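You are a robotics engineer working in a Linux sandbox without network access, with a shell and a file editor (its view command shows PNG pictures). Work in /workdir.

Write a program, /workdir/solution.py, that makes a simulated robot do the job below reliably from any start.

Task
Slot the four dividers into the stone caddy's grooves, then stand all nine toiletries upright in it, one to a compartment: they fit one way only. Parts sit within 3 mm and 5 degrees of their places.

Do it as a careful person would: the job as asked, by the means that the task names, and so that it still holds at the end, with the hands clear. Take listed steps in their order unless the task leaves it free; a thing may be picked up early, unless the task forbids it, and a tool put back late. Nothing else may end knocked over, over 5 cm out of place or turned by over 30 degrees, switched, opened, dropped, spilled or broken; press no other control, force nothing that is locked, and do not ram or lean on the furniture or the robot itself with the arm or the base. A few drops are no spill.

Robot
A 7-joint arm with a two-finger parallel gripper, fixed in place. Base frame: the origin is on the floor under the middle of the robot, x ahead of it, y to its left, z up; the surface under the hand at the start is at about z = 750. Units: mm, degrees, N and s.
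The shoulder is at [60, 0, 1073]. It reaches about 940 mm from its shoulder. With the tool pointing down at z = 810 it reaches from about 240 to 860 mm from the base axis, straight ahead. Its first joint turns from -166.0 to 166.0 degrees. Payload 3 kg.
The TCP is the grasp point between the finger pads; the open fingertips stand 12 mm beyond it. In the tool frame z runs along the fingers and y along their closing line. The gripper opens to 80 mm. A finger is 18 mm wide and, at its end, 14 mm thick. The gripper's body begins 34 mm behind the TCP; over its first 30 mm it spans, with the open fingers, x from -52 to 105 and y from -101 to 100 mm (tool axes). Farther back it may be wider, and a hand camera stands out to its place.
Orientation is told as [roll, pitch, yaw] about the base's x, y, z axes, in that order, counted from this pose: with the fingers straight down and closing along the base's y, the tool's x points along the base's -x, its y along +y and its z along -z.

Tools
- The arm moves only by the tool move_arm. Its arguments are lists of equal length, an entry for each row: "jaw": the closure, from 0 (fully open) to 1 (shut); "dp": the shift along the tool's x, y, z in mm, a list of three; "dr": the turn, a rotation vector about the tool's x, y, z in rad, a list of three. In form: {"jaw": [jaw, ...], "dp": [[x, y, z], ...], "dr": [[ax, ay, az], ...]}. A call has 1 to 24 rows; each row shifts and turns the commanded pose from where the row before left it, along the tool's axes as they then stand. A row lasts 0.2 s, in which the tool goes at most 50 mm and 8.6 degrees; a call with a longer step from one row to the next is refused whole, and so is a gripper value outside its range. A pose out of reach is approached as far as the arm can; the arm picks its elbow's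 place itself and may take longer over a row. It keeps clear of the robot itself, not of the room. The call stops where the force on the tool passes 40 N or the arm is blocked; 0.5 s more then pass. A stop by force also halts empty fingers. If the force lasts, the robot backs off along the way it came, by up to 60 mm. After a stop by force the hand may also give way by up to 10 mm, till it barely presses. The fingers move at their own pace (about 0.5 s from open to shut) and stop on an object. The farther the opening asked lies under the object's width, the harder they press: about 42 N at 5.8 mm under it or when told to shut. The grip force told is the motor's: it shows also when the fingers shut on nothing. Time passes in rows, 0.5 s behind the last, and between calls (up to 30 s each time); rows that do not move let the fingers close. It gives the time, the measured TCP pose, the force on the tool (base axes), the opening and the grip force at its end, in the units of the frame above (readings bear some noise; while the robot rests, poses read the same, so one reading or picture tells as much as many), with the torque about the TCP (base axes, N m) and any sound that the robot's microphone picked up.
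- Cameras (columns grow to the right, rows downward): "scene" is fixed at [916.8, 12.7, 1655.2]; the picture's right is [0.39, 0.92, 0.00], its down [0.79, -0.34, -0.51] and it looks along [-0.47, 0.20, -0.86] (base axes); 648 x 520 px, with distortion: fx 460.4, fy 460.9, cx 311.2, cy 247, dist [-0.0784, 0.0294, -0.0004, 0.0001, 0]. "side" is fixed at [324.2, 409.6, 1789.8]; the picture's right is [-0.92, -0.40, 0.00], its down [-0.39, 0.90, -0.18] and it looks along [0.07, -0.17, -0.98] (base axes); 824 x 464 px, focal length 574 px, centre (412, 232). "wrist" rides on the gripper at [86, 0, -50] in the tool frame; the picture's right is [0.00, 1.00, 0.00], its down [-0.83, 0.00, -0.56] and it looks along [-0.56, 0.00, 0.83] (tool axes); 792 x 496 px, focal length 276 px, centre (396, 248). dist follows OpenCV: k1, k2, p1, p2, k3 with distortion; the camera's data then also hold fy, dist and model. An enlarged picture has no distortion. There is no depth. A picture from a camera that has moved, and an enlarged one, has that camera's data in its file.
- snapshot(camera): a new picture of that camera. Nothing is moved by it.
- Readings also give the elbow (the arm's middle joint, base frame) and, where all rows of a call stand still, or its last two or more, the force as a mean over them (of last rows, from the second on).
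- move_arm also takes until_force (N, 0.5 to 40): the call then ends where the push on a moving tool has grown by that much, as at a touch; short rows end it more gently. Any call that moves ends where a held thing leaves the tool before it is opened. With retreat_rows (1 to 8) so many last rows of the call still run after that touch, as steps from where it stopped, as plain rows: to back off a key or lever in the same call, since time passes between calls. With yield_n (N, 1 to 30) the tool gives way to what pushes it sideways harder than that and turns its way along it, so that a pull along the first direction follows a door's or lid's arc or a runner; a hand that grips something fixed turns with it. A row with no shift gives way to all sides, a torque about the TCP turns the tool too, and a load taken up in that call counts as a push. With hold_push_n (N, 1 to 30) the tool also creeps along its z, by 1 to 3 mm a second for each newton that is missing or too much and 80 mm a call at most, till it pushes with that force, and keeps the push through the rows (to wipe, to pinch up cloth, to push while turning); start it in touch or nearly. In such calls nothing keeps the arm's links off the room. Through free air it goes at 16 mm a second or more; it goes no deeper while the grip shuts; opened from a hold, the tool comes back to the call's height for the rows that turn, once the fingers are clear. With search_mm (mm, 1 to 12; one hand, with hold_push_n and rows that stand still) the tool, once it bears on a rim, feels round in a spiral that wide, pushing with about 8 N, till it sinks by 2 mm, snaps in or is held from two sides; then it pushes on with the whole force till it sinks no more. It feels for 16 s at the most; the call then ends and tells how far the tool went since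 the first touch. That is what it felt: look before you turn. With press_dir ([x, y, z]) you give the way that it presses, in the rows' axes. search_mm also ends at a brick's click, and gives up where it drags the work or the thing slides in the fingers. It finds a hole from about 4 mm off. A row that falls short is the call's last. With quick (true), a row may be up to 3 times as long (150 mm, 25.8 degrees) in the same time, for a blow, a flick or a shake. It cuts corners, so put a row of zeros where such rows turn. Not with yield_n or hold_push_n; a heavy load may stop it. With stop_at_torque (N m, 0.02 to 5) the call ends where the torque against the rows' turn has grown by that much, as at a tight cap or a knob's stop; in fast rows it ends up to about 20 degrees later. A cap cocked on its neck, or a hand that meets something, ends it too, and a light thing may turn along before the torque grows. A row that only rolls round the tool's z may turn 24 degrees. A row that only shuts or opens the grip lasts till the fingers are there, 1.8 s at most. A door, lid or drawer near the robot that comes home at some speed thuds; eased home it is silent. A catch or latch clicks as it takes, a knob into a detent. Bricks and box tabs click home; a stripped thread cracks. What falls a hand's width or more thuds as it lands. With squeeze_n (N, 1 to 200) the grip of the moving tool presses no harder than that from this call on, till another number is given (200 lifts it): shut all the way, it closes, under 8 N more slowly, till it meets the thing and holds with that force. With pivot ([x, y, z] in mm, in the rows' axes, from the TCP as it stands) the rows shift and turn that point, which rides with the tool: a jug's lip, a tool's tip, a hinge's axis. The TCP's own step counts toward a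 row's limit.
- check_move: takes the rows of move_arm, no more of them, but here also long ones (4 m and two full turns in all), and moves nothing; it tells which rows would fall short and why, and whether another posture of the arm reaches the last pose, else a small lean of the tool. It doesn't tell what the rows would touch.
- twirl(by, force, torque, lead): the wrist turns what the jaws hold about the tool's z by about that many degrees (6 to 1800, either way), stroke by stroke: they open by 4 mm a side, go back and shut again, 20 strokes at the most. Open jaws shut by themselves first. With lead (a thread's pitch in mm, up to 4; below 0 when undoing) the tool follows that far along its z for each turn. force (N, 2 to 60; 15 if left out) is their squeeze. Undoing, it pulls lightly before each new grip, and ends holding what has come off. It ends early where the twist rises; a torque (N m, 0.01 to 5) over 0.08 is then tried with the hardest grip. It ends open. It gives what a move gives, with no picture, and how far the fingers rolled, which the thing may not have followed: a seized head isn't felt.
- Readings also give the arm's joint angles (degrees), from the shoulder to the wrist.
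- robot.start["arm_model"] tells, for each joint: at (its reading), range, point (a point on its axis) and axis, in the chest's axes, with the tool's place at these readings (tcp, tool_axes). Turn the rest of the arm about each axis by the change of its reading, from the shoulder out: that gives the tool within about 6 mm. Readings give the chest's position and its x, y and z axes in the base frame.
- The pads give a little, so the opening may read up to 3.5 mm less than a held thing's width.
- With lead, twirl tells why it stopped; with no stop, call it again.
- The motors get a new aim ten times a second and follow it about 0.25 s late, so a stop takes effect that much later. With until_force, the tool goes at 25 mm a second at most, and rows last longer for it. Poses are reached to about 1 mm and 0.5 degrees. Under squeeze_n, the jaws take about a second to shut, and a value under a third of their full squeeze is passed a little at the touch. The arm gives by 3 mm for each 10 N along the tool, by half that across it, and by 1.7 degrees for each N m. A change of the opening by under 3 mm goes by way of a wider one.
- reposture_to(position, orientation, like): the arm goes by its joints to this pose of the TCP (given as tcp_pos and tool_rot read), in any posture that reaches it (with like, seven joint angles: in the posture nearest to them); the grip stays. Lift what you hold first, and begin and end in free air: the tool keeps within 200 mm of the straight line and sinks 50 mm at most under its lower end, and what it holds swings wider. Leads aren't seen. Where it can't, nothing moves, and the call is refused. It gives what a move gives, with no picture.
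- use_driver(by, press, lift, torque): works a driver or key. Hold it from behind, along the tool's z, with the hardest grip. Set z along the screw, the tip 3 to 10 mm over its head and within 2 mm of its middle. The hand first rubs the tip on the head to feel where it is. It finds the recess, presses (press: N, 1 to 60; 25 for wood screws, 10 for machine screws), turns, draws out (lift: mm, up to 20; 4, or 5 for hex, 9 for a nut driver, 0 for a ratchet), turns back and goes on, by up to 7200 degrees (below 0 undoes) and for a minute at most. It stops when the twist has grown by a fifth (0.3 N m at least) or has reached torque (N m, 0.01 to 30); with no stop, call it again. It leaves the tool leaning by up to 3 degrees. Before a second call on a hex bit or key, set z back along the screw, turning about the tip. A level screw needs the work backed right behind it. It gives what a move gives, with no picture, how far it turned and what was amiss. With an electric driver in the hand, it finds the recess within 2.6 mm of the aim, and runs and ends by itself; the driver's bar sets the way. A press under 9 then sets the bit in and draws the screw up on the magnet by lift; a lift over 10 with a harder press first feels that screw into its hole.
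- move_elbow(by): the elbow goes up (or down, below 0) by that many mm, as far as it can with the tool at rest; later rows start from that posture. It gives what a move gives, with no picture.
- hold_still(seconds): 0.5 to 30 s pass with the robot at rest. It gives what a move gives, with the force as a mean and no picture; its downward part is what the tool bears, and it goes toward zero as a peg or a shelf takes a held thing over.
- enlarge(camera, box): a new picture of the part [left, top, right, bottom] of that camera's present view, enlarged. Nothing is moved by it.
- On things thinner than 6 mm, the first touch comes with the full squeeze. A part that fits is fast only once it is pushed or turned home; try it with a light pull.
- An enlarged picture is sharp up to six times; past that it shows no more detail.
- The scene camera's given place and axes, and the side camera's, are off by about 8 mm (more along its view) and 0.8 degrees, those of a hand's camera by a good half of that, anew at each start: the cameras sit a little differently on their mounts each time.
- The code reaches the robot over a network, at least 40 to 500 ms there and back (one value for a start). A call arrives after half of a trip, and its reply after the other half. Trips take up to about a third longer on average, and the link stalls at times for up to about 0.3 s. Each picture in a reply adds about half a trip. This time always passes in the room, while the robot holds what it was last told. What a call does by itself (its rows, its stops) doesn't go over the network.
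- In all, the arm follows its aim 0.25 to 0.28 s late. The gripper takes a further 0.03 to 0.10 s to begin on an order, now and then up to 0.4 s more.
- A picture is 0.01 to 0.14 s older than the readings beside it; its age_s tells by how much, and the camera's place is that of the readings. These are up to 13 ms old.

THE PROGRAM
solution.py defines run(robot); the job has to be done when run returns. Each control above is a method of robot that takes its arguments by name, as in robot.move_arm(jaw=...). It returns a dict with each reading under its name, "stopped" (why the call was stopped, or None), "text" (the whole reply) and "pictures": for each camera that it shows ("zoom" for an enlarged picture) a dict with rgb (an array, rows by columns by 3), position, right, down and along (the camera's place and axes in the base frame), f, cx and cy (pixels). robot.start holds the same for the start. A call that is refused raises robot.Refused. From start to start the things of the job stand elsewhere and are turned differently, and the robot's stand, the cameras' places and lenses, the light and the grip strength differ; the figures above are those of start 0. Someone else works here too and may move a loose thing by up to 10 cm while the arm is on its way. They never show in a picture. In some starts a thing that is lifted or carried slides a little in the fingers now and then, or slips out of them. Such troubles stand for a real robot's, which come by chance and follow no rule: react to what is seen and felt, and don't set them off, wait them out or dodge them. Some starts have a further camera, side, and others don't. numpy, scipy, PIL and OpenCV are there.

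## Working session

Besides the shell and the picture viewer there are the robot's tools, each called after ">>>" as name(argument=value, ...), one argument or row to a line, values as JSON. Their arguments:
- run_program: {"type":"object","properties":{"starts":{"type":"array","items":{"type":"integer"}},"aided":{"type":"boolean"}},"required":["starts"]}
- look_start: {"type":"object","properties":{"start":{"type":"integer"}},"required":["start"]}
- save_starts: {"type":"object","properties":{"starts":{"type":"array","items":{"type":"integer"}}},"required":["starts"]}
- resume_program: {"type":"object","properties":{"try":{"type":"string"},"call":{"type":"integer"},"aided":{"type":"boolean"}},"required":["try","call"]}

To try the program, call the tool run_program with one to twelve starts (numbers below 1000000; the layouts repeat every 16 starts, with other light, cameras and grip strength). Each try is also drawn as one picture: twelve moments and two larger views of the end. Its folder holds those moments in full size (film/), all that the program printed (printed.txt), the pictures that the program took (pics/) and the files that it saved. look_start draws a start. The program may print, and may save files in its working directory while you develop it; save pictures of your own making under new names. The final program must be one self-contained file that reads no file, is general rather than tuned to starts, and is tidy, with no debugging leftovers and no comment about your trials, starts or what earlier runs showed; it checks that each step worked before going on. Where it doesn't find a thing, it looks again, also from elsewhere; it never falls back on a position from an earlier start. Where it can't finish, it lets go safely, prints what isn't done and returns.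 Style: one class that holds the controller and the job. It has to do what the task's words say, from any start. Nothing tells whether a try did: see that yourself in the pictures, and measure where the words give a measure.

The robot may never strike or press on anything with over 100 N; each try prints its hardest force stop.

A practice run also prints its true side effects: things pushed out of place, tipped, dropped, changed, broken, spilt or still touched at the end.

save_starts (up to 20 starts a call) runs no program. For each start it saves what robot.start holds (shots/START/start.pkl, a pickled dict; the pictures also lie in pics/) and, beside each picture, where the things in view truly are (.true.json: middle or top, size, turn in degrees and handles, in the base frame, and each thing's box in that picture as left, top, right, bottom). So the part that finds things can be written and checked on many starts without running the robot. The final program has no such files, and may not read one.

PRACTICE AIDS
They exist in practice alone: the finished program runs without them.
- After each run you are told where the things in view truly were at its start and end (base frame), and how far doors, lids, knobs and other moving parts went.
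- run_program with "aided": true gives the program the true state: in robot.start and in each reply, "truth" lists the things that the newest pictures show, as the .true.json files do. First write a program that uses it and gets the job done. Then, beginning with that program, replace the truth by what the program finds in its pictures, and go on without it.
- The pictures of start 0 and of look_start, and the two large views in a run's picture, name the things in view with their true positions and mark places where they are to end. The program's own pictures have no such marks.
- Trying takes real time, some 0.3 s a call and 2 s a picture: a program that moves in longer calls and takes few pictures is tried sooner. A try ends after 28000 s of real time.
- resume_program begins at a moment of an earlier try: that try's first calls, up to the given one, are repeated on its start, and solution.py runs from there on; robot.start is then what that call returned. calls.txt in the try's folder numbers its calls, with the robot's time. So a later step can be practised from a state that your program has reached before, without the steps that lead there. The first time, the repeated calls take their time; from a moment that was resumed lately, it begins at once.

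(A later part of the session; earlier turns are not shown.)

```bash
cd /workdir; cat src/c_see.py
```

```text
class CaddyJob:
    """The robot's controller, its picture of the table, and the job."""

    def __init__(self, robot):
        self.robot = robot
        self.take_reply(robot.start)    # sets the tool's pose, the opening, force and torque
        self.aim, self.jaw = self.tool, 0.0     # as commanded
        self.trim = np.zeros(3)         # what the arm lacks of its aim, as learnt in short steps
        self.shoulder = (np.array(robot.start["chest position"], float)
                         + robot.start["arm_model"]["point"][0])
        self.mount = np.eye(4)          # the wrist camera's true pose, from its told pose
        self.stone = np.ones(3)         # the colour of the caddy's rim in that camera
        self.caddy = None
        self.dividers, self.toiletries = make_dividers(), make_toiletries()
        self.things = self.dividers + self.toiletries
        self.racks = []                 # points on the racks that the dividers were found in
        self.held = None                # the thing in the fingers
        self.hold = None                # its pose in the tool's frame
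        self.gripped = None             # how it looked there when it was taken

    # ------------------------------------------------------------ looking

    def picture(self, points=None):
        """A picture from the wrist, enlarged round the points if any are given."""
        if points is None:
            view = make_view(self.robot.snapshot(camera="wrist")["pictures"]["wrist"])
        else:
            wide = make_view(self.robot.start["pictures"]["wrist"])
            wide.camera = self.tool @ WRIST_CAMERA @ self.mount
            pixels = project(wide, points)
            middle = np.clip((pixels.min(0) + pixels.max(0)) / 2, 50, wide.size - 50)
            half = wide.size * np.clip(((np.ptp(pixels, axis=0) + 40) / wide.size).max(), 0.2, 1) / 2
            corner = np.clip(middle - half, 0, wide.size - 2 * half)
            box = [int(value) for value in (*corner, *(corner + 2 * half))]
            view = make_view(self.robot.enlarge(camera="wrist", box=box)["pictures"]["zoom"])
        self.tool = view.told @ inv(WRIST_CAMERA)
        view.hand = [(self.tool, part) for part in fingers(self.width) + PALM[:1]]
        return self.calibrated(view)

    def calibrated(self, view):
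        view.camera, view.stone, view.maps = view.told @ self.mount, self.stone, {}
        return view

    def look_from(self, eye, target, heading, points=None):
        """Picture the target from the eye's place, or as near to it as the arm gets."""
        yaw = bearing(target - self.shoulder) + heading
        ahead = apply(turn("z", -yaw), target - eye)
        tilt = np.clip(25 - np.degrees(np.arctan2(ahead[0], -ahead[2])), -25, 22)
        tool = placed(turn("z", yaw) @ turn("y", tilt) @ DOWN, WRIST_CAMERA[:3, 3], eye)
        self.travel(self.within_reach(tool, EASY_SPAN - 10))
        return self.picture(points)

    def look_round(self, target, points):
        """Close pictures of the points round a target, from four sides."""
        facing = bearing(target - self.shoulder)
        return [self.look_from(target + apply(turn("z", facing + heading), (-back, 0, height)),
                               target, heading, points)
                for heading, back, height in ((-85, 140, 200), (0, -70, 250), (0, 140, 200),
                                              (85, 140, 200))]

    def overview(self, forward=-160.0, height=400.0, sweep=(0, -230, 230)):
        """Pictures that cover the board and the table round it."""
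        self.set_opening(FULL_OPENING)
        views = []
        for x in sweep:
            eye = apply(self.caddy, (x, forward, height))
            target = apply(self.caddy, (x, forward + 70, 0))
            heading = bearing(self.caddy[:3, 1]) - bearing(target - self.shoulder)
            views.append(self.look_from(eye, target, wrapped(heading)))
        return views

    def fit_caddy(self, view, guess, radius):
        """The caddy as one view shows it within `radius` of a guess: pose, support, matches."""
        rims = [rim_edges(outer) for outer in (False, True)]
        grey = cv2.GaussianBlur(np.log(view.rgb.mean(2) + 10), (0, 0),
                                0.7 * pixels_per_mm(view, guess[:3, 3]))
        slope = np.hypot(*np.gradient(grey))
        slope = np.minimum(slope, np.percentile(slope, 97))
        slope = cv2.GaussianBlur(slope, (0, 0), pixels_per_mm(view, guess[:3, 3]))
        corners = np.vstack([rim[0] for rim in rims])[::4]
        grid = np.arange(-radius, radius + 1, 2.0)
        offsets, nearer = lattice(grid, grid, [0]), unit((view.camera - guess)[:3, 3])

        def search(pose):
            fit = sample(slope, project(view, apply(pose, corners) + offsets[:, None])).mean(1)
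            return fit.max(), shift(offsets[fit.argmax()]) @ pose

        def matcher(pose, reach):
            matches = []
            for points, directions in rims if reach > 1 else rims[:1]:
                points, eye = apply(pose, points), view.camera[:3, 3]
                normals = unit(np.cross(directions @ pose[:3, :3].T, points - eye))
                clear = ~screened(eye, points, view.hand, 3.0)
                pixels = max(2, round(reach * pixels_per_mm(view, pose[:3, 3])))
                matches.append(match_edges(view, points[clear], normals[clear], pixels))
            return matches

        fits = []
        for distance in range(-24, 25, 8):
            pose = max((search(shift(distance * nearer) @ guess @ turn("z", yaw))
                        for yaw in np.linspace(-radius / 5, radius / 5, 7)), key=by_merit)[1]
            fits.append(fit_pose(matcher, pose, apply(pose, (0, 0, RIM)), np.eye(3),
                                 (9, 9, 9, 1, 1, 5), (4, 3, 2, 1, 0.6)))
        return max(fits, key=lambda fit: fit[1])

    def calibrate(self, sightings):
        """Solve for the caddy's pose and the camera's mount from (pose, matches) of many views."""
        guess, drift = self.caddy, np.zeros(10)
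        prior = np.diag(np.array([6, 6, 8, 0.6, 0.6, 0.6, 50, 50, 50, 10.0]) ** -2)
        for scale in (50, 20, 5, 2, 1, 0.7, 0.7, 0.7):
            rows = []
            for pose, match in sightings:
                camera = self.calibrated(match.view).camera
                points = apply(self.caddy @ inv(pose), match.points)
                miss, gradient = misses(match, points)
                swing = np.radians(np.cross(points - camera[:3, 3], gradient))
                twist = np.radians(np.cross(points - self.caddy[:3, 3], gradient))
                rows.append(np.c_[miss, -gradient @ camera[:3, :3], -swing @ camera[:3, :3],
                                  gradient, twist[:, 2]])
            rows = np.vstack(rows)
            drift += robust_step(rows[:, 0], rows[:, 1:], scale, drift, prior)
            self.mount = shift(drift[:3]) @ spin(drift[3:6])
            self.caddy = shift(drift[6:9]) @ guess @ turn("z", drift[9])
        return np.median(np.abs(rows[:, 0]))

    def find_caddy(self):
        """Locate the caddy, and calibrate the wrist camera on it.  Tells if that worked."""
        views = [make_view(picture) for picture in self.robot.start["pictures"].values()]
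        for attempt in range(6):
            self.mount, self.caddy = np.eye(4), board_guesses(views)[attempt % 3]
            views.append(self.overview(sweep=(0,))[0])
            if self.study_caddy(views[-1]):
                return True
        return False

    def study_caddy(self, wide):
        pose, support, matches = max(
            (self.fit_caddy(wide, self.caddy @ turn("z", yaw), 40) for yaw in (0, 180)),
            key=lambda fit: fit[1])
        if support < 0.7:
            return False
        self.caddy = (shift(*pose[:2, 3], TABLE_Z + BOARD_THICKNESS)
                      @ turn("z", bearing(pose[:3, 0])))
        sightings = [(pose, matches[0])]
        rim = apply(self.caddy, rim_edges(True)[0])
        target = apply(self.caddy, (0, 0, RIM))
        facing = bearing(target - self.shoulder)
        for heading, back, height in ((-80, 130, 190), (-75, 10, 250), (0, 150, 170),
                                      (0, 20, 240), (80, 130, 190), (85, 10, 250)):
            eye = target + apply(turn("z", facing + heading), (-back, 0, height))
            view = self.look_from(eye, target, heading, rim)
            pose, support, matches = self.fit_caddy(view, self.caddy, 20)
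            if support > 0.78:
                sightings.append((pose, matches[0]))
        if len(sightings) < 5 or self.calibrate(sightings) > 0.6:
            return False
        band = apply(self.caddy, rim_edges(True)[0] * (0.96, 0.96, 1))
        self.stone = np.median(sample(wide.rgb, project(self.calibrated(wide), band)), 0)
        return True

    def ground(self, points):
        """The height of the table, the board or the caddy's floor under each point."""
        local = apply(inv(self.caddy), points)[..., :2]
        on_board = (np.abs(local - BOARD_MIDDLE) < BOARD_HALF).all(-1)
        in_caddy = (np.abs(local) < OUTER_HALF).all(-1)
        return self.caddy[2, 3] + np.where(in_caddy, FLOOR, np.where(on_board, 0, -BOARD_THICKNESS))

    def screens(self, view, thing):
        """What may hide a thing in a view, as (pose, solid)."""
        return (view.hand + [(self.caddy, wall) for wall in CADDY_WALLS]
                + [(other.pose, part) for other in self.things
                   if other is not thing and other.pose is not None for part in other.parts])

    def fit_thing(self, thing, pose, views, spread, reaches, frame=None):
        """Fit a thing's outline: (merit from 0 to 1, pose).

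        `spread` is in the base's axes, or about the given frame.
        """
        screens = [self.screens(view, thing) for view in views]

        def matcher(pose, reach):
            matches = []
            for view, around in zip(views, screens):
                scale = pixels_per_mm(view, pose[:3, 3])
                for part, points, normals in visible_outlines(view, thing, pose,
                                                              max(1.0, 3 / scale), around):
                    if len(points):
                        matches.append(match_edges(view, points, normals,
                                                   max(2, round(reach * scale)), part.colour))
            return matches

        if frame is None:
            frame = shift(apply(pose, thing.parts[0].mid))
        pose, support, _ = fit_pose(matcher, pose, frame[:3, 3], frame[:3, :3], spread, reaches)
        return support * self.agreement(thing, [pose], views)[0].item(), pose

    def agreement(self, thing, poses, views, offsets=np.zeros((1, 3)), careful=True):
        """How well the views show the thing, from 0 to 1, for each pose (rows) and offset.

        Also returns the length of outline in sight.  If `careful`, other things may hide it.
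        """
        total, count = np.zeros((2, len(poses), len(offsets)))
        for view in views:
            around = self.screens(view, thing) if careful else []
            for row, pose in enumerate(poses):
                for part, points, normals in visible_outlines(view, thing, pose, 5.0, around):
                    if len(points):
                        marks, seen = outline_marks(view, part, points + offsets[:, None], normals)
                        weight = 1.0 if part is thing.parts[0] else 0.6
                        total[row] += weight * marks.sum(1)
                        count[row] += weight * seen.sum(1)
        return total / (count + 3), 5.0 * count

    def best_fit(self, thing, poses, views, offsets, spread, frame=None):
        """Try the poses with each of the offsets, and refine the best: (merit, pose)."""
        marks = self.agreement(thing, poses, views, offsets, careful=False)[0]
        return max((self.fit_thing(thing, shift(offsets[marks[row].argmax()]) @ poses[row], views,
                                   spread, (5, 4, 3, 2, 1), frame)
                    for row in np.argsort(-marks.max(1))[:3]), key=by_merit)

    def colour_map(self, thing, views, height, step):
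        """Cells at a height over the ground, and how well they all show the thing's colour."""
        axes = [np.arange(*span, step) for span in SEARCH_AREA.T]
        cells = apply(self.caddy, lattice(*axes, [0]))
        cells[:, 2] = self.ground(cells) + height
        total, count = np.zeros((2, len(cells)), np.float32)
        for view in views:
            pixels = project(view, cells)
            others = [screen for screen in self.screens(view, thing) if screen[0] is not self.caddy]
            seen = sample(uncovered(view, others), pixels)
            total += seen * sample(body_likeness(view, thing.parts[0].colour), pixels)
            count += seen
        return cells, ((total / np.maximum(count, 1.5)) ** 2).reshape(len(axes[0]), -1)

    def likely_poses(self, thing, views):
        """Sets of poses, standing and then lying, at blobs of a toiletry's colour and size."""
        body, step = thing.parts[0], 4.0
        rests = [(np.eye(4), 10 if thing.round else 180)]
        rests += [(turn("x", 90) @ turn("z", roll), 360 if len(thing.parts) > 1 else 180)
                  for roll in ((0,) if thing.round else (0, 90))]
        disc = cv2.getStructuringElement(cv2.MORPH_ELLIPSE, [int(3.2 * norm(body.half[:2]) / step) | 1] * 2)
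        maps = []
        for rest, _ in rests:
            cells, blobs = self.colour_map(thing, views, np.abs(rest[2, :3]) @ body.half, step)
            blobs = cv2.morphologyEx(blobs, cv2.MORPH_TOPHAT, disc)
            maps.append((cells, cv2.GaussianBlur(blobs, (0, 0), 0.6 * body.half[:2].mean() / step).ravel()))
        for _ in range(4):
            for (rest, turns), (cells, merit) in zip(rests, maps):
                spot = cells[merit.argmax()]
                if merit.max() > 0.04:
                    yield [placed(turn("z", yaw) @ rest, body.mid, spot) for yaw in range(0, turns, 10)]
                merit[norm(cells[:, :2] - spot[:2], axis=1) < 30] = 0

    def find_toiletry(self, thing, views):
        """The best fit of a toiletry that stands or lies on the ground: (merit, pose)."""
        best = (0.0, None)
        for count, poses in enumerate(self.likely_poses(thing, views)):
            best = max(best, self.best_fit(thing, poses, views, square(18), (8, 8, 4, 4, 4, 15)),
                       key=by_merit)
            if best[0] > (0.7 if count < 2 else 0.45):
                break
        return best

    def wooden_strips(self, thing, views):
        """Poses of upright dividers under strips of wood of about their length."""
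        step = 2.0
        cells, wood = self.colour_map(thing, views, DIVIDER_HEIGHT - 1, step)
        local = lattice(np.arange(-56, 57) * step, np.arange(-56, 57) * step, [0])
        merit, way = np.zeros((2, *wood.shape), np.float32)
        for yaw in np.arange(0, 180, 2.0):
            along, across = np.abs(apply(turn("z", -yaw), local)[:, :2].T)
< truncated lines 273-276 >
...)
            response = cv2.filter2D(wood, -1, kernel.reshape(113, 113).astype(np.float32))
            way[response > merit] = yaw
            merit = np.maximum(merit, response)
        merit, way = merit.ravel(), way.ravel() + bearing(self.caddy[:3, 0])
        for _ in range(7):
            best = merit.argmax()
            if merit[best] < 0.2:
                return
            strip = shift(cells[best]) @ turn("z", way[best])
            yield raised(strip, 1 - DIVIDER_HEIGHT)
            merit[(np.abs(apply(inv(strip), cells)[:, :2]) < (90, 14)).all(1)] = 0

    def missing_dividers(self):
        """One divider of each kind of which any is sought in the racks."""
        return list({thing.name: thing for thing in self.dividers
                     if thing.pose is None and thing.lost_at is None}.values())

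    def find_dividers(self, views):
        """Look closely at each strip of wood, from either side, till no divider is missing."""
        for guess in self.wooden_strips(self.missing_dividers()[0], views):
            middle = apply(guess, (0, 0, DIVIDER_HEIGHT / 2))
            corners = apply(guess, lattice((-105, 105), (-15, 15), (0, DIVIDER_HEIGHT)))
            side = guess[:3, 1] * np.sign(guess[:3, 1] @ (middle - self.shoulder))
            heading = bearing(side) - bearing(middle - self.shoulder)
            for eye in middle + 215 * UP + 105 * np.array([side, -side]):
                close = [self.look_from(eye, middle, heading, corners)]
                if self.identify_divider(guess, close, views):
                    break
            if not self.missing_dividers():
                return

    def identify_divider(self, guess, close, views):
        """Tell which of the missing dividers, if any, is near the guess, and which way round."""
        offsets = lattice(np.arange(-24, 25, 2.0), (-3, 0, 3), [0]) @ guess[:3, :3].T
        fits = []
        for thing in self.missing_dividers():
            pose = self.best_fit(thing, [guess], close, offsets, (4, 4, 1, 1, 1, 3))[1]
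            merit, pose = self.fit_thing(thing, pose, close + views, (3, 3, 2, 2, 2, 2), (2, 1))
            if merit > 0.25:
                fits.append((thing, pose))
        thing = self.read_notches(fits, close)
        if thing is not None and len(self.racks) < len(self.dividers) and not self.seated(thing):
            rack = placed(guess, (0, 0, 0), (*thing.pose[:2, 3], guess[2, 3]))
            self.racks.append(apply(rack, RACK_SKIN))
        return thing is not None

    def read_notches(self, fits, views):
        """Of (divider, pose) fits, adopt the one and the way round that the notches bear out."""
        readings = sorted(((max(notch_marks(view, thing, way) for view in views), thing, way)
                           for thing, pose in fits
                           for way in [pose] + [flipped(thing, pose, axis) for axis in "xyz"]),
                          key=by_merit, reverse=True)
        if not readings or readings[0][0] < readings[1][0] + 0.2:
            return None
        _, thing, pose = readings[0]
        thing.pose, thing.way_known = pose, True
        return thing

    def swarm(self, thing, views, spots, scatter):
        """Distinct poses in any attitude near the spots that fit a thing's colours, best first."""
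        chance, clues = np.random.default_rng(0), []
        for part in thing.parts:
            points = np.vstack([chance.permutation(part.core)[:12], chance.permutation(skin(part))])
            points = points[:48 if part is thing.parts[0] else 20]
            clues.append((part.colour, points - np.sign(points - part.mid) * 0.7 - thing.middle))
        maps = []
        for view in views:
            screens = self.screens(view, thing)
            layers = {}
            for colour, _ in clues:
                unexplained = uncovered(view, [one for one in screens if one[1].colour == colour])
                worth = body_likeness(view, colour) * unexplained + 1.5 * (likeness(view, colour) - 1)
                layers[colour] = cv2.GaussianBlur(worth.astype(np.float32), (0, 0), 1.5)
            maps.append((view, depth_map(view, screens), layers))

        def score(turns, places):
            total = np.zeros(len(places))
            for colour, points in clues:
                points = points @ turns.transpose(0, 2, 1) + places[:, None]
                ever = np.zeros(points.shape[:2], bool)
                for view, depths, layers in maps:
                    pixels = project(view, points)
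                    ahead = (points - view.camera[:3, 3]) @ view.camera[:3, 2]
                    seen = in_frame(view, pixels) & (ahead < sample(depths, pixels) + 2)
                    total += (seen * sample(layers[colour], pixels)).sum(1) / len(views)
                    ever |= seen
                sunk = ramp(self.ground(points) - points[..., 2], 1, 6)
                total -= (0.3 * ~ever + 2 * sunk).sum(1)
            return total

        distinct = []
        for pose in breed(score, spots, scatter):
            pose = pose @ shift(-thing.middle)
            shape = KDTree(apply(pose, thing.skin))
            if all(shape.query(apply(other, thing.skin[::3]))[0].max() > 7 for other in distinct):
                distinct.append(pose)
        return distinct

    def seek(self, thing, views):
        """Search for a thing that may lie anyhow: in the views, and then from close by."""
        maps = [self.colour_map(thing, views, height, 5.0) for height in (4, 25, 55)]
        cells = np.vstack([cells for cells, _ in maps])
        blobs = np.hstack([(blob - cv2.blur(blob, (25, 25))).ravel() for _, blob in maps])
        blobs[gaps(KEEP_OUT, apply(inv(self.caddy), cells)) < 0] = 0
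        guesses = self.swarm(thing, views, cells[np.argsort(-blobs)[:250]], 8)[:12]
        fits = [self.fit_thing(thing, pose, views, (5, 5, 5, 8, 8, 8), (5, 3, 2)) for pose in guesses]
        if not thing.notches:
            fits.append(self.find_toiletry(thing, views))
        visited = []
        for merit, guess in sorted(fits, key=by_merit, reverse=True):
            if merit < 0.08 or len(visited) == 3:
                break
            middle = apply(guess, thing.middle)
            if all(norm(middle - spot) > 40 for spot in visited):
                visited.append(middle)
                if self.study_closely(thing, guess):
                    return

    def study_closely(self, thing, guess):
        """Find a thing's pose near a rough guess, from pictures all round it."""
        middle = apply(guess, thing.middle)
        margin = lattice((-18, 18), (-18, 18), (-10, 10))
        views = self.look_round(middle, np.vstack(apply(guess, thing.skin) + margin[:, None]))
        guesses = [guess] + self.swarm(thing, views, middle[None], 12)[:10]
        merit, pose = max((self.fit_thing(thing, pose, views, (5, 5, 5, 8, 8, 8), (5, 4, 3, 2, 1))
                           for pose in guesses), key=by_merit)
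        if merit < 0.25:
            return False
        pose = self.fit_resting(thing, pose, views)[1]
        if thing.notches:
            if self.read_notches([(thing, pose)], views) is None:
                thing.pose, thing.way_known = pose, False
        else:
            self.adopt(thing, pose)
        return True

    def adopt(self, thing, pose):
        """Take a toiletry's pose.  One without a cap is taken to stand on its foot only if it
        can't have turned over."""
        if len(thing.parts) == 1 and pose[2, 2] < 0:
            pose = flipped(thing, pose, "x")
        tumbled = thing.lost_at is not None and (
            thing.lost_at[2, 2] < 0.9 or norm((pose - thing.lost_at)[:2, 3]) > 40)
        thing.pose = pose
        thing.way_known = len(thing.parts) > 1 or (pose[2, 2] > 0.8 and not tumbled)

    def study_label(self, thing):
        """Tell the top of a carton or jar from its foot: their print is off the middle."""
        middle = apply(thing.pose, thing.parts[0].mid)
        facing = bearing(middle - self.shoulder)
        area, height = 0, 0
        for heading, side in ((0, 1), (0, -1), (-80, 1), (-80, -1), (80, 1), (80, -1)):
            eye = middle + apply(turn("z", facing + heading), (side * 140, 0, 200))
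            view = self.look_from(eye, middle, heading, apply(thing.pose, thing.skin))
            area, height = max((area, height), print_on(view, thing, self.screens(view, thing)))
            if area > 250:
                break
        if area > 50:
            if (height > thing.height / 2) == thing.round:
                thing.pose = flipped(thing, thing.pose, "x")
            thing.way_known = True

    def levelled(self, thing, pose):
        """The pose made to rest flat on the ground, or None if it isn't near to that."""
        up = pose[2, :3]
        if thing.round and abs(up[2]) < 0.7:
            face = unit(up * (1, 1, 0))
        else:
            face = np.sign(up) * (np.abs(up) == np.abs(up).max())
        middle, lean = apply(pose, thing.parts[0].mid), angle_between(face, up)
        level = spin(unit(np.cross(pose[:3, :3] @ face, UP)) * lean) @ pose
        level = placed(level, thing.parts[0].mid, middle)
        gap = apply(level, thing.skin)[:, 2].min() - self.ground(middle)
        return raised(level, -gap) if lean < 3.5 and abs(gap) < 4 else None

    def fit_resting(self, thing, pose, views):
        """Refine the pose of a thing at rest, flat on the ground if it is so: (merit, pose)."""
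        level = self.levelled(thing, pose)
        if level is None:
            return self.fit_thing(thing, pose, views, (1.5, 1.5, 1, 1, 1, 1.5), (3, 2, 1))
        return self.fit_thing(thing, level, views, (2.5, 2.5, 0.1, 0.05, 0.05, 3), (3, 2, 1))

    def refit(self, thing, views, radius):
        """Seek a thing at its pose, or else within `radius` of it: (merit, pose)."""
        near = self.fit_resting(thing, thing.pose, views)
        merit, pose = self.best_fit(thing, [thing.pose], views, square(radius), (4, 4, 2, 2, 2, 5))
        return self.fit_resting(thing, pose, views) if merit > near[0] + 0.15 else near

    def in_sight(self, thing, views):
        """The share of a thing's outline that the best of the views shows."""
        whole = 4 * np.sort(thing.parts[0].half)[1:].sum()
        return max(self.agreement(thing, [thing.pose], [view])[1].item() for view in views) / whole

    def missing(self):
        return [thing for thing in self.things if thing.pose is None]

    def survey(self):
        """Look over the table: confirm the loose things that are known, and seek the others."""
        views = []
        for forward, height in ((-160, 400), (20, 380), (-90, 270)):
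            views += self.overview(forward, height)
            for thing in self.things:
                if (thing.pose is not None and not self.seated(thing)
                        and self.in_sight(thing, views) > 0.3):
                    merit, pose = self.refit(thing, views, 6)
                    thing.pose = pose if merit > 0.2 else None
            for thing in reversed(self.missing()):
                if thing.lost_at is None and not thing.notches:
                    merit, pose = self.find_toiletry(thing, views)
                    if merit > 0.33:
                        self.adopt(thing, pose)
            if self.missing_dividers():
                self.find_dividers(views)
            for thing in self.missing():
                if thing.lost_at is not None or len(views) > 3:
                    self.seek(thing, views)
            if not self.missing():
                return

    def review(self, thing):
        """Look again at a thing from above it.  Tells if it and its neighbours are as thought."""
        views, was = [self.picture()], apply(thing.pose, thing.middle)
        if self.in_sight(thing, views) > 0.15:
            merit, pose = self.refit(thing, views, 12)
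            thing.pose = pose if merit > 0.22 else None
        for other in self.toiletries:
            if (other is not thing and other.pose is not None and not other.doubted
                    and norm(other.pose[:3, 3] - was) < 280 and not self.seated(other)
                    and self.in_sight(other, views) > 0.5 and self.refit(other, views, 3)[0] < 0.2):
                other.pose, other.doubted = None, True
                return False
        return thing.pose is not None and norm(apply(thing.pose, thing.middle) - was) < 4

    def note_hold(self, planned, resting):
        """Measure how a thing sits in the fingers that have just closed on it.

        The pads square it up across them; the rest follows from where it rests.
        """
        thing, hold = self.held, planned
        view = self.picture(apply(self.tool @ hold, thing.skin))
        if resting:
            error = inv(self.tool) @ thing.pose @ inv(planned)
            hold = shift(error[:3, 3] * (1, 0, 1)) @ turn("y", turn_of(error)[1]) @ planned
            level = shift(self.tool[:3, 3]) @ pointing_down(self.tool[:3, 1])
            merit, pose = self.fit_thing(thing, self.tool @ hold, [view],
                                         (1.5, 0.1, 0.1, 0.05, 0.05, 0.05), (3, 2, 1, 0.6), level)
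            if merit > 0.2:
                hold = inv(self.tool) @ pose
        merit, pose = self.fit_thing(thing, self.tool @ hold, [view], IN_HAND, (3, 2, 1, 0.6),
                                     self.tool)
        self.gripped = Record(view=view, tool=self.tool, hold=hold, merit=merit,
                              seen=inv(self.tool) @ pose if merit > 0.25 else hold)
        self.hold, thing.pose = hold, self.tool @ hold

    def check_hold(self):
        """See whether the held thing has slid or swung since it was taken, and allow for it."""
        thing, then = self.held, self.gripped
        views = [self.picture(apply(self.tool @ self.hold, thing.skin))]
        merit, pose = self.fit_thing(thing, self.tool @ then.hold, views, IN_HAND, (3, 2, 1, 0.6),
                                     self.tool)
        hold = inv(self.tool) @ pose @ inv(then.seen) @ then.hold
        slide = norm(apply(hold, thing.skin) - apply(then.hold, thing.skin), axis=1).max()
        if merit < 0.25 or slide < 1.3:
            hold = then.hold
        if merit < max(0.75 * then.merit, 0.2):
            swung = [self.tool @ turn("y", pitch) @ then.hold for pitch in range(-39, 40, 3)]
            slides = square(20, 2)[:, [0, 2, 1]] @ self.tool[:3, :3].T
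            better, pose = self.best_fit(thing, swung, views, slides, (3, 0.3, 3, 0.2, 3, 0.2),
                                         self.tool)
            now, before = (self.agreement(thing, [tool @ inv(self.tool) @ pose], [view])[0].item()
                           for tool, view in ((self.tool, views[0]), (then.tool, then.view)))
            if better > max(merit + 0.12, 0.6 * then.merit) and now > before + 0.12:
                hold = inv(self.tool) @ pose
        self.hold, thing.pose = hold, self.tool @ hold
```

```bash
cd /workdir; sed -n 268,280p src/c_see.py; cat src/d_plan.py
```

```text
        cells, wood = self.colour_map(thing, views, DIVIDER_HEIGHT - 1, step)
        local = lattice(np.arange(-56, 57) * step, np.arange(-56, 57) * step, [0])
        merit, way = np.zeros((2, *wood.shape), np.float32)
        for yaw in np.arange(0, 180, 2.0):
            along, across = np.abs(apply(turn("z", -yaw), local)[:, :2].T)
            inside = (along < 68) & (across < 2)
            beside = (along < 68) & (np.abs(across - 12) < 2)
            beyond = (np.abs(along - 98) < 12) & (across < 2)
            kernel = inside / inside.sum() - beside / beside.sum() - beyond / beyond.sum()
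            response = cv2.filter2D(wood, -1, kernel.reshape(113, 113).astype(np.float32))
            way[response > merit] = yaw
            merit = np.maximum(merit, response)
        merit, way = merit.ravel(), way.ravel() + bearing(self.caddy[:3, 0])

    # ------------------------------------------------------------ moving

    def take_reply(self, reply):
        self.reply, self.width = reply, reply["width"]
        self.wrench = np.r_[reply.get("mean force", reply["force"]), reply["ft_torque"]]
        pose = shift(reply["tcp_pos"])
        pose[:3, :3] = Rotation.from_euler("xyz", reply["tool_rot"], degrees=True).as_matrix()
        self.tool = pose @ DOWN

    def set_opening(self, opening):
        jaw = float(np.clip(1 - opening / FULL_OPENING, 0, 1))
        if jaw == self.jaw:
            return
        self.jaw, still = jaw, [[0, 0, 0]] * 2
        for _ in range(3):
            self.take_reply(self.robot.move_arm(jaw=[jaw] * 2, dp=still, dr=still))
            if not self.reply["stopped"]:
                return
            self.aim = self.tool

    def follow(self, poses, step=40.0, **guard):
        """Move the tool through the poses.  Returns False if a guarded move met something."""
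        path = [self.aim]
        for pose in poses:
            start = path[-1]
            stride, swing = pose[:3, 3] - start[:3, 3], turn_of(inv(start) @ pose)
            count = int(np.ceil(max(norm(stride) / step, norm(swing) / 8.3) - 1e-3))
            path += [shift(stride * k / count) @ start @ spin(swing * k / count)
                     for k in range(1, count + 1)]
        if len(path) > 1 and not guard:
            path += path[-1:] * 3       # rows that stand still, in which the arm catches up
        for first in range(0, len(path) - 1, 24):
            stretch = path[first:first + 25]
            rows = [inv(a) @ b for a, b in zip(stretch, stretch[1:])]
            self.take_reply(self.robot.move_arm(
                jaw=[self.jaw] * len(rows), dp=[row[:3, 3].tolist() for row in rows],
                dr=[np.radians(turn_of(row)).tolist() for row in rows], **guard))
            error, stopped = inv(stretch[-1]) @ self.tool, self.reply["stopped"]
            astray = norm(error[:3, 3]) > 12 or norm(turn_of(error)) > 5
            self.aim = self.tool if stopped or astray else stretch[-1]
            self.check_grip()
            if stopped and guard:
                way = unit((stretch[-1] - stretch[0])[:3, 3])
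                self.aim = shift(way * (way @ (self.tool - stretch[0])[:3, 3])) @ stretch[0]
                return False
            if stopped or astray:
                raise RuntimeError(f"the arm didn't get there ({stopped})")
        return True

    def creep(self, tool):
        """A short step to a pose, in which the arm's steady error is learnt and allowed for."""
        self.follow([shift(self.trim) @ tool], 5)
        self.trim += 0.35 * (tool - self.tool)[:3, 3]

    def check_grip(self):
        thing = self.held
        if thing is not None:
            thing.pose = self.tool @ self.hold
            if self.width < DIVIDER_THICKNESS / 2:
                self.held, thing.pose, thing.lost_at = None, None, thing.pose
                raise RuntimeError(f"the {thing.name} slipped out of the fingers")

    def posture(self, tools):
        """With the elbow up: the wrist's distance from the shoulder, the last joint's angle, and
        whether the joints keep within their ranges."""
        along, across = tools[..., :3, 2], tools[..., :3, 1]
        hub = tools[..., :3, 3] - TOOL_LENGTH * along - self.shoulder
        hinge = unit(np.cross(UP, hub))
        for _ in range(5):
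            wrist = hub - WRIST_OFFSET * unit(np.cross(along, hinge))
            span, ahead = norm(wrist, axis=-1), unit(wrist * (1, 1, 0))
            reach = np.clip(span, 100, FULL_SPAN)
            upper, lower = (np.degrees(np.arccos((reach ** 2 + near ** 2 - far ** 2) / (2 * reach * near)))
                            for near, far in ((UPPER_ARM, FOREARM), (FOREARM, UPPER_ARM)))
            slope = 90 - angle_between(unit(wrist), UP)
            pitch = np.radians(slope - lower - FOREARM_BEND)[..., None]
            forearm, side = ahead * np.cos(pitch) + UP * np.sin(pitch), np.cross(UP, ahead)
            hinge = unit(np.cross(forearm, along))
            sense = np.sign(np.sum(hinge * side, -1) + 0.3)
            hinge = hinge * sense[..., None]
        roll = wrapped(45 + np.degrees(np.arctan2(np.sum(np.cross(hinge, across) * along, -1),
                                                  np.sum(hinge * across, -1)))) - 45
        bend, swivel = sense * angle_between(forearm, along), angle_between(hinge, side)
        able = ((span < FULL_SPAN) & (roll > ROLL_RANGE[0]) & (roll < ROLL_RANGE[1])
                & (90 - slope - upper - UPPER_ARM_BEND < 96)
                & (upper + lower + UPPER_ARM_BEND + FOREARM_BEND < 168)
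                & (bend > -22) & (swivel < 50 + 50 * ramp(bend, 10, 35)))
        return span, roll, able

    def within_reach(self, tool, span):
        """The pose drawn toward the robot till it is within reach and in the hand's area."""
        for _ in range(3):
            excess = max(self.posture(tool)[0] - span, 0)
            tool = shift(1.1 * excess * unit((self.shoulder - tool[:3, 3]) * (1, 1, 0))) @ tool
        corners = apply(inv(self.caddy) @ tool, PALM_SKIN)[:, :2]
        inward = (np.maximum(HAND_AREA[0] - corners.min(0), 0)
                  + np.minimum(HAND_AREA[1] - corners.max(0), 0))
        return shift(self.caddy[:3, :2] @ inward) @ tool

    def way_across(self, goal):
        """Poses from the tool's to the goal, turning the way round that the last joint allows."""
        ends = self.aim, goal
        twists = [twist_of(end) for end in ends]
        swings = [turn_of(turn("z", -twist) @ end @ DOWN) for twist, end in zip(twists, ends)]
        azimuths = [bearing(end[:3, 3] - self.shoulder) for end in ends]
        allowed = azimuths[1] - azimuths[0] - self.posture(goal)[1] + self.reply["joint angles"][6]
        sweep = allowed + wrapped(twists[1] - twists[0] - allowed)
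        stride, swing = goal[:3, 3] - self.aim[:3, 3], swings[1] - swings[0]
        count = int(max(norm(stride) / 36, np.hypot(sweep, norm(swing)) / 7.5)) + 1
        between = []
        for part in np.arange(1, count) / count:
            lean = 1 - ramp(abs(sweep), 15, 60) * ramp(abs(part - 0.5), 0.5, 0.25)
            between.append(shift(self.aim[:3, 3] + part * stride)
                           @ turn("z", twists[0] + part * sweep)
                           @ spin(lean * (swings[0] + part * swing)) @ DOWN)
        span = max(EASY_SPAN, *self.posture(np.array(ends))[0])
        return [self.aim] + [self.within_reach(pose, span) for pose in between] + [goal]

    def safe_levels(self, path):
        """The heights for the TCP along a path.  The empty hand keeps above all that may stand in
        its way; a load is carried low, and rises only for the things that it passes."""
        points = hand_skin(self.width)
        if self.held is None:
            tops = [apply(thing.pose, thing.skin)[:, 2].max() + 14
                    for thing in self.things if thing.pose is not None]
            top = max([self.caddy[2, 3] + SAFE_HEIGHT] + tops)
            return np.full(len(path), top - min((points @ pose[2, :3]).min() for pose in path))
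        points, step = np.vstack([points, apply(self.hold, self.held.skin)]), 5.0

        def cells(spots):
            local = apply(inv(self.caddy), spots)[:, :2]
            return tuple(np.clip(local / step + 150, 0, 299).astype(int).T)

        tops = np.vstack([self.obstacles(self.held).points]
                         + [apply(self.caddy, skin(part)) for part in KEEP_OUT])
        heights = np.full((300, 300), self.caddy[2, 3] + 6, np.float32)
        np.maximum.at(heights, cells(tops), tops[:, 2])
        heights = cv2.dilate(heights, cv2.getStructuringElement(cv2.MORPH_ELLIPSE, (9, 9)))
        levels = [(heights[cells(apply(pose, points))] - points @ pose[2, :3]).max() + 14
                  for pose in path]
        return np.maximum.accumulate(levels + levels[-1:])[1:]

    def rise(self, level=None):
        """Go straight up, slowly at first, to a level or else to the lowest safe one."""
        rise = (level or self.safe_levels([self.aim])[0]) - self.aim[2, 3]
        if rise > 2:
            self.follow([raised(self.aim, height) for height in (3, 8, 15, 23, 32, 45, 65)
                         if height < rise] + [raised(self.aim, rise)], 25)

    def travel(self, goal):
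        """Rise, and go across to the goal or to the lowest safe pose above it."""
        path = self.way_across(goal)
        levels = self.safe_levels(path)
        self.rise(levels[0])
        self.follow([raised(pose, max(level - pose[2, 3], 0))
                     for pose, level in zip(path[1:], levels[1:])], 25 if self.held else 40)
        drift = inv(self.aim) @ self.tool       # relative steps let the true command wander off
        self.aim = self.aim @ shift(drift[:3, 3] / 2) @ spin(turn_of(drift) / 2)

    # ------------------------------------------------------------ planning

    def seated(self, thing):
        """Whether a thing is known to be in its place in the caddy."""
        if thing.pose is None or thing is self.held or not thing.way_known:
            return False
        errors = inv(self.caddy @ thing.seats) @ thing.pose
        if thing.round:
            askew = angle_between(errors[:, :3, 2], UP)
        else:
            askew = Rotation.from_matrix(errors[:, :3, :3]).magnitude() * 180 / np.pi
        return bool(((norm(errors[:, :3, 3], axis=1) < 3.2) & (askew < 4.5)).any())

    def free_seats(self, thing):
        seats = self.caddy @ thing.seats
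        for other in self.dividers:
            if other is not thing and other.name == thing.name and self.seated(other):
                seats = seats[norm(seats[:, :3, 3] - other.pose[:3, 3], axis=1) > 10]
        return seats

    def obstacles(self, thing):
        """Points on everything but the thing; `owners` index `loose` for what may be moved."""
        others = [other for other in self.things if other is not thing and other.pose is not None]
        loose = [other for other in others if not self.seated(other)]
        clouds = [np.vstack([apply(self.caddy, CADDY_SKIN), *self.racks]
                            + [apply(other.pose, other.skin) for other in others
                               if self.seated(other)])]
        clouds += [apply(other.pose, other.skin) for other in loose]
        owners = np.repeat(np.arange(-1, len(loose)), [len(cloud) for cloud in clouds])
        return Record(points=np.vstack(clouds), owners=owners, loose=loose)

    def effort(self, tools, steepest):
        """What tool poses cost the arm; infinite where it can't take them."""
        span, _, able = self.posture(tools)
        tilt = angle_between(tools[..., :3, 2], -UP)
        cost = (tilt / 16) ** 2 + 12 * ramp(span, EASY_SPAN - 15, FULL_SPAN) ** 2
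        return np.where(able & (tilt < steepest), cost, np.inf)

    def crowding(self, tool, opening, obstacles, grazing=False):
        """What it costs to lower the hand to a pose, and the loose things that are in its way.

        If `grazing`, the fingertips may touch the ground.
        """
        points = apply(tool, hand_skin(opening))
        local, heights = apply(inv(self.caddy), points), points[:, 2] - self.ground(points)
        heights[:len(FINGER_SKIN)] += 5 * grazing
        if (heights.min() < 2.5 or gaps(KEEP_OUT, local).min() < 5
                or (local[:, :2] < HAND_AREA[0]).any() or (local[:, :2] > HAND_AREA[1]).any()):
            return np.inf, []
        near = apply(inv(tool), obstacles.points)
        close = (np.abs(near - (30, 0, -120)) < (100, 118, 146)).all(1)
        room, owners = gaps(fingers(opening) + PALM, near[close]), obstacles.owners[close]
        fixed, loose = (room[which].min(initial=99) for which in (owners < 0, owners >= 0))
        if fixed < 1.5:
            return np.inf, []
        blockers = [obstacles.loose[k] for k in np.unique(owners[(room < 5) & (owners >= 0)])]
        return 6 * ramp(fixed, 6, 1.5) + 6 * ramp(loose, 16, 5) + 100 * len(blockers), blockers

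    def divider_pinches(self, thing):
        """Where to pinch a divider: (point, closing line, width, cost, whether fit for a seat)."""
        _, across, upward = thing.pose[:3, :3].T
        for along in (0, -7, 7, -14, 14, -35, 35, -56, 56):
            central = abs(along) + thing.parts[0].half[0] < 85
            for depth in (4, 0):
                for level in (DIVIDER_HEIGHT - depth, depth):
                    yield (apply(thing.pose, (along, 0, level)), across, DIVIDER_THICKNESS,
                           abs(along) / 14 + 4 - depth, central)
            if abs(along) not in (7, 14):
                yield (apply(thing.pose, (along, 0, DIVIDER_HEIGHT / 2)), upward, DIVIDER_HEIGHT,
                       abs(along) / 28, True)

    def toiletry_pinches(self, thing):
        """Where to pinch a toiletry, in the same form: just under its uppermost faces."""
        axes = thing.pose[:3, :3].T
        vertical = np.abs(axes[:, 2]).argmax()
        top = axes[vertical] * np.sign(axes[vertical, 2])
        if thing.round and vertical != 2:
            for rise in (0, thing.parts[0].half[0] - 9):
                yield apply(thing.pose, thing.middle) + rise * UP, axes[2], thing.height, 5, False
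        for part in thing.parts:
            rises = [(part.half[vertical] - depth, 0.015 * (12 - depth) ** 2)
                     for depth in (2, 7, 12)]
            if part.round and vertical == 2:
                lines = [(thing.pose[:3, :3] @ turn("z", yaw)[:3, 0], 2 * part.half[0], 0)
                         for yaw in range(0, 180, 15)]
            elif part.round:
                top, rises = UP, [(0, 0.0), (4, 0.3), (8, 1.0)]
                lines = [(unit(np.cross(axes[2], UP)), 2 * part.half[0], part.half[2])]
            else:
                lines = [(axes[axis], 2 * part.half[axis], part.half[3 - axis - vertical])
                         for axis in range(3) if axis != vertical]
            for line, width, half_length in lines:
                extent = max(half_length - 14, 0) // 7
                for aside in 7 * np.arange(-extent, extent + 1):
                    point = apply(thing.pose, part.mid) + aside * unit(np.cross(line, top))
                    for rise, cost in rises:
                        yield point + rise * top, line, width, cost + (aside / 25) ** 2, True

    def grips(self, thing):
        """The ways to take hold of a thing where it is.

        A thing that lies askew may also be pinched with a level hand, which then squares it up.
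        A grip is `exact` if it is known well enough to put the thing in a tight place.
        """
        pitches = np.array([turn("y", pitch) @ shift(0, 0, -short) for pitch, short in PITCHES])
        shorts = np.array(PITCHES)[:, 1]
        level, rows = self.levelled(thing, thing.pose) is not None, []
        pinches = self.divider_pinches(thing) if thing.notches else self.toiletry_pinches(thing)
        for point, line, width, cost, exact in pinches:
            if width + PICK_SLACK > FULL_OPENING or abs(line[2]) > 0.82:
                continue
            for closing in (line, -line):
                square_on = shift(point) @ pointing_down(closing) @ pitches
                ways = [(square_on, 0)]
                if abs(closing[2]) > 0.1:
                    ways.append((shift(point) @ pointing_down(unit(closing * (1, 1, 0))) @ pitches,
                                 4 + 12 * abs(closing[2])))
                for tools, extra in ways:
                    for tool, square_tool, short in zip(tools, square_on, shorts):
                        lift = 0
                        if thing.notches and width == DIVIDER_HEIGHT:
                            tips = apply(tool, FINGERTIPS)[:, 2].min()
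                            lift = max(self.ground(point) - 0.5 - tips, 0)
                        rows.append((raised(tool, lift), inv(raised(square_tool, lift)) @ thing.pose,
                                     width, cost + extra + short / 2, exact and level))
        tools, holds, widths, costs, exact = map(np.array, zip(*rows))
        costs = costs + self.effort(tools, 58)
        return Record(tools=tools, holds=holds, widths=widths, costs=costs, exact=exact)

    def present_grip(self, exact):
        return Record(tools=self.tool[None], holds=self.hold[None], widths=np.array([self.width]),
                      costs=np.zeros(1), exact=np.array([exact]))

    def pick_opening(self, thing, tool, hold, width):
        """The opening with which the hand fits round a thing, as it is and as held; or None."""
        def fits(pose, span):
            return gaps(fingers(span + RELEASE_SLACK) + PALM, apply(pose, thing.skin)).min() > 1.9

        if fits(hold, width):
            for span in np.arange(width, FULL_OPENING - PICK_SLACK + 0.1, 8)[:5]:
                if fits(inv(tool) @ thing.pose, span):
                    return span + PICK_SLACK
        return None

    def best_move(self, thing, grips, targets, prices, exact=False, steepest=58):
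        """The cheapest grip and target, with the things in the way; None if there is none."""
        rows = np.flatnonzero(np.isfinite(grips.costs) & (grips.exact | (not exact)))
        if not len(rows) or not len(targets):
            return None
        tools, holds, widths = grips.tools[rows], grips.holds[rows], grips.widths[rows]
        places = targets @ inv(holds)[:, None]
        totals = grips.costs[rows, None] + prices + self.effort(places, steepest)
        totals += np.abs(self.posture(places)[1] - self.posture(tools)[1][:, None]) / 300
        obstacles, known, best, least = self.obstacles(thing), {}, None, np.inf
        for row in np.argsort(totals.min(1)):
            if totals[row].min() >= least:
                break
            width, opening, picking = widths[row], None, (0, [])
            grazing = bool(thing.notches) and width > DIVIDER_HEIGHT / 2
            if thing is not self.held:
                opening = self.pick_opening(thing, tools[row], holds[row], width)
                if opening is None:
                    continue
                picking = self.crowding(tools[row], opening, obstacles, grazing)
            for column in np.argsort(totals[row]):
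                cost, place = totals[row, column] + picking[0], places[row, column]
                if cost >= least:
                    break
                key = (width, *np.round(place[:3] * (30, 30, 30, 1)).ravel())
                if key not in known:
                    known[key] = self.crowding(place, width + RELEASE_SLACK, obstacles, grazing)
                if cost + known[key][0] < least:
                    least = cost + known[key][0]
                    best = Record(thing=thing, approach=inv(thing.pose) @ tools[row],
                                  hold=holds[row], width=width, opening=opening, cost=least,
                                  exact=exact, target=targets[column],
                                  blockers=picking[1] + known[key][1])
        return best

    def spare_poses(self, thing, rest, shunned):
        """Poses for a thing, turned from `rest` about the vertical, at the best free spots, and
        their prices.  A thing that is in the way has to go well clear of the `shunned` points."""
        shape = apply(rest, thing.skin) - apply(rest, thing.middle)
        radius = norm(shape[:, :2], axis=1).max()
        local = lattice(*[np.arange(low + radius, high - radius, 8) for low, high in SPARE_AREA.T], [0])
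        off_edge = np.abs((np.abs(local[:, :2] - BOARD_MIDDLE) - BOARD_HALF).max(1))
        off_caddy = (np.abs(local[:, :2]) - OUTER_HALF).max(1)
        spots = apply(self.caddy, local)
        spots[:, 2] = self.ground(spots) - shape[:, 2].min()
        room = KDTree(self.obstacles(thing).points[:, :2]).query(spots[:, :2])[0] - radius
        prices = (8 * ramp(room, 110, 15) ** 2 + norm(spots - thing.pose[:3, 3], axis=1) / 200
                  + 8 * ramp(norm((spots - self.shoulder)[:, :2], axis=1), 620, 800)
                  + 4 * ramp(local[:, 1] - radius, -140, -190))
        prices[(room < 15) | (off_edge < radius + 4) | (gaps(KEEP_OUT, local) < radius + 20)
               | (off_caddy < radius + (110 if len(shunned) else 15))] = np.inf
        for point in shunned:
            prices[norm((spots - point)[:, :2], axis=1) < 125 + radius] = np.inf
        poses, chosen = [], []
        while len(poses) < 180 and np.isfinite(prices.min()):
            spot = spots[prices.argmin()]
            poses += [placed(turn("z", yaw) @ rest, thing.middle, spot)
                      for yaw in range(0, 360, 30)]
            chosen += [prices.min()] * 12
            prices[norm(spots - spot, axis=1) < 50] = np.inf
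        return np.array(poses), np.array(chosen)

    def leaning_poses(self, thing):
        """Poses, and their prices, of a divider that stands on an end and leans on the caddy.

        From there, unlike from lying flat, it can be gripped by its faces.
        """
        obstacles, poses, prices = self.obstacles(thing), [], []
        others = KDTree(obstacles.points[len(CADDY_SKIN):, :2])
        regrips = [shift(along, 0, DIVIDER_HEIGHT) @ turn("z", yaw) @ DOWN @ turn("y", pitch)
                   for along in (-56, 56) for yaw in (0, 180) for pitch in (-45, 45)]
        for side, along in lattice(range(4), (-50, 0, 50)):
            foot = (self.caddy @ turn("z", 90 * side)
                    @ shift(OUTER_HALF[int(side) % 2] + 6.5, along, 0) @ turn("y", -4))
            if others.query(foot[:2, 3])[0] < 16:
                continue
            on_end = (foot @ shift(0, 0, thing.parts[0].half[0]) @ turn("z", 90) @ turn("y", 90)
                      @ shift(-thing.middle))
            for pose in [on_end] + [flipped(thing, on_end, axis) for axis in "xyz"]:
                tools = pose @ regrips
                efforts = self.effort(tools, 58)
                poses.append(pose)
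                prices.append(min([efforts[k] + self.crowding(tools[k], 16, obstacles)[0]
                                   for k in np.flatnonzero(np.isfinite(efforts))], default=np.inf))
        return np.array(poses), np.array(prices)

    def relayings(self, thing, grips, shunned):
        """Moves that lay a thing down where the hand has room to stand it up."""
        step = 15 if thing.round else 180 if thing.notches else 90
        rests = [turn("x", 90) @ turn("z", roll) for roll in range(0, 360, step)]
        rests += [turn("x", 180)] * bool(thing.notches)
        rests.sort(key=lambda rest: -rest[2, :3] @ thing.pose[2, :3])
        obstacles = self.obstacles(thing)
        for rest in rests[:1 if abs(thing.pose[2, 2]) < 0.5 else 3]:
            poses, prices = self.spare_poses(thing, rest, shunned)
            for index, pose in enumerate(poses):
                if norm(pose[:3] - thing.pose[:3]) < 20:
                    prices[index] = np.inf
                elif not len(shunned) and not thing.notches:
                    tool = (shift(apply(pose, (0, 0, thing.height - 12)) + 8 * UP)
                            @ turn("z", bearing(pose[:3, 2])) @ turn("y", 45) @ DOWN)
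                    prices[index] += self.effort(tool, 58) + self.crowding(tool, 60, obstacles)[0]
            yield self.best_move(thing, grips, poses, prices + 60)

    def plan(self, thing, grips, shunned=()):
        """A move into the caddy.  Failing that, or if there are points to shun, one that stands
        the thing at a spare spot, or else one that makes it easier to stand it up."""
        if thing.way_known and not len(shunned):
            move = self.best_move(thing, grips, self.free_seats(thing), 0, True, 32)
            if move is not None:
                return move
        moves = [self.best_move(thing, grips, *self.spare_poses(thing, np.eye(4), shunned))]
        if thing.pose[2, 2] < 0.95 and (moves[0] is None or moves[0].cost > 60):
            if thing.notches and not len(shunned):
                moves.append(self.best_move(thing, grips, *self.leaning_poses(thing), True))
            moves += self.relayings(thing, grips, shunned)
        return min(filter(None, moves), key=lambda move: move.cost, default=None)

    def next_move(self, thing, shunned=(), depth=3):
        """The move that brings a thing on, or first one that clears the way for it."""
        move = self.plan(thing, self.grips(thing), shunned)
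        if move is None or not move.blockers:
            return move
        shunned = [*shunned, thing.pose[:3, 3], move.target[:3, 3]]
        for blocker in move.blockers if depth else ():
            clearing = self.next_move(blocker, shunned, depth - 1)
            if clearing is not None:
                return clearing
        return None
```

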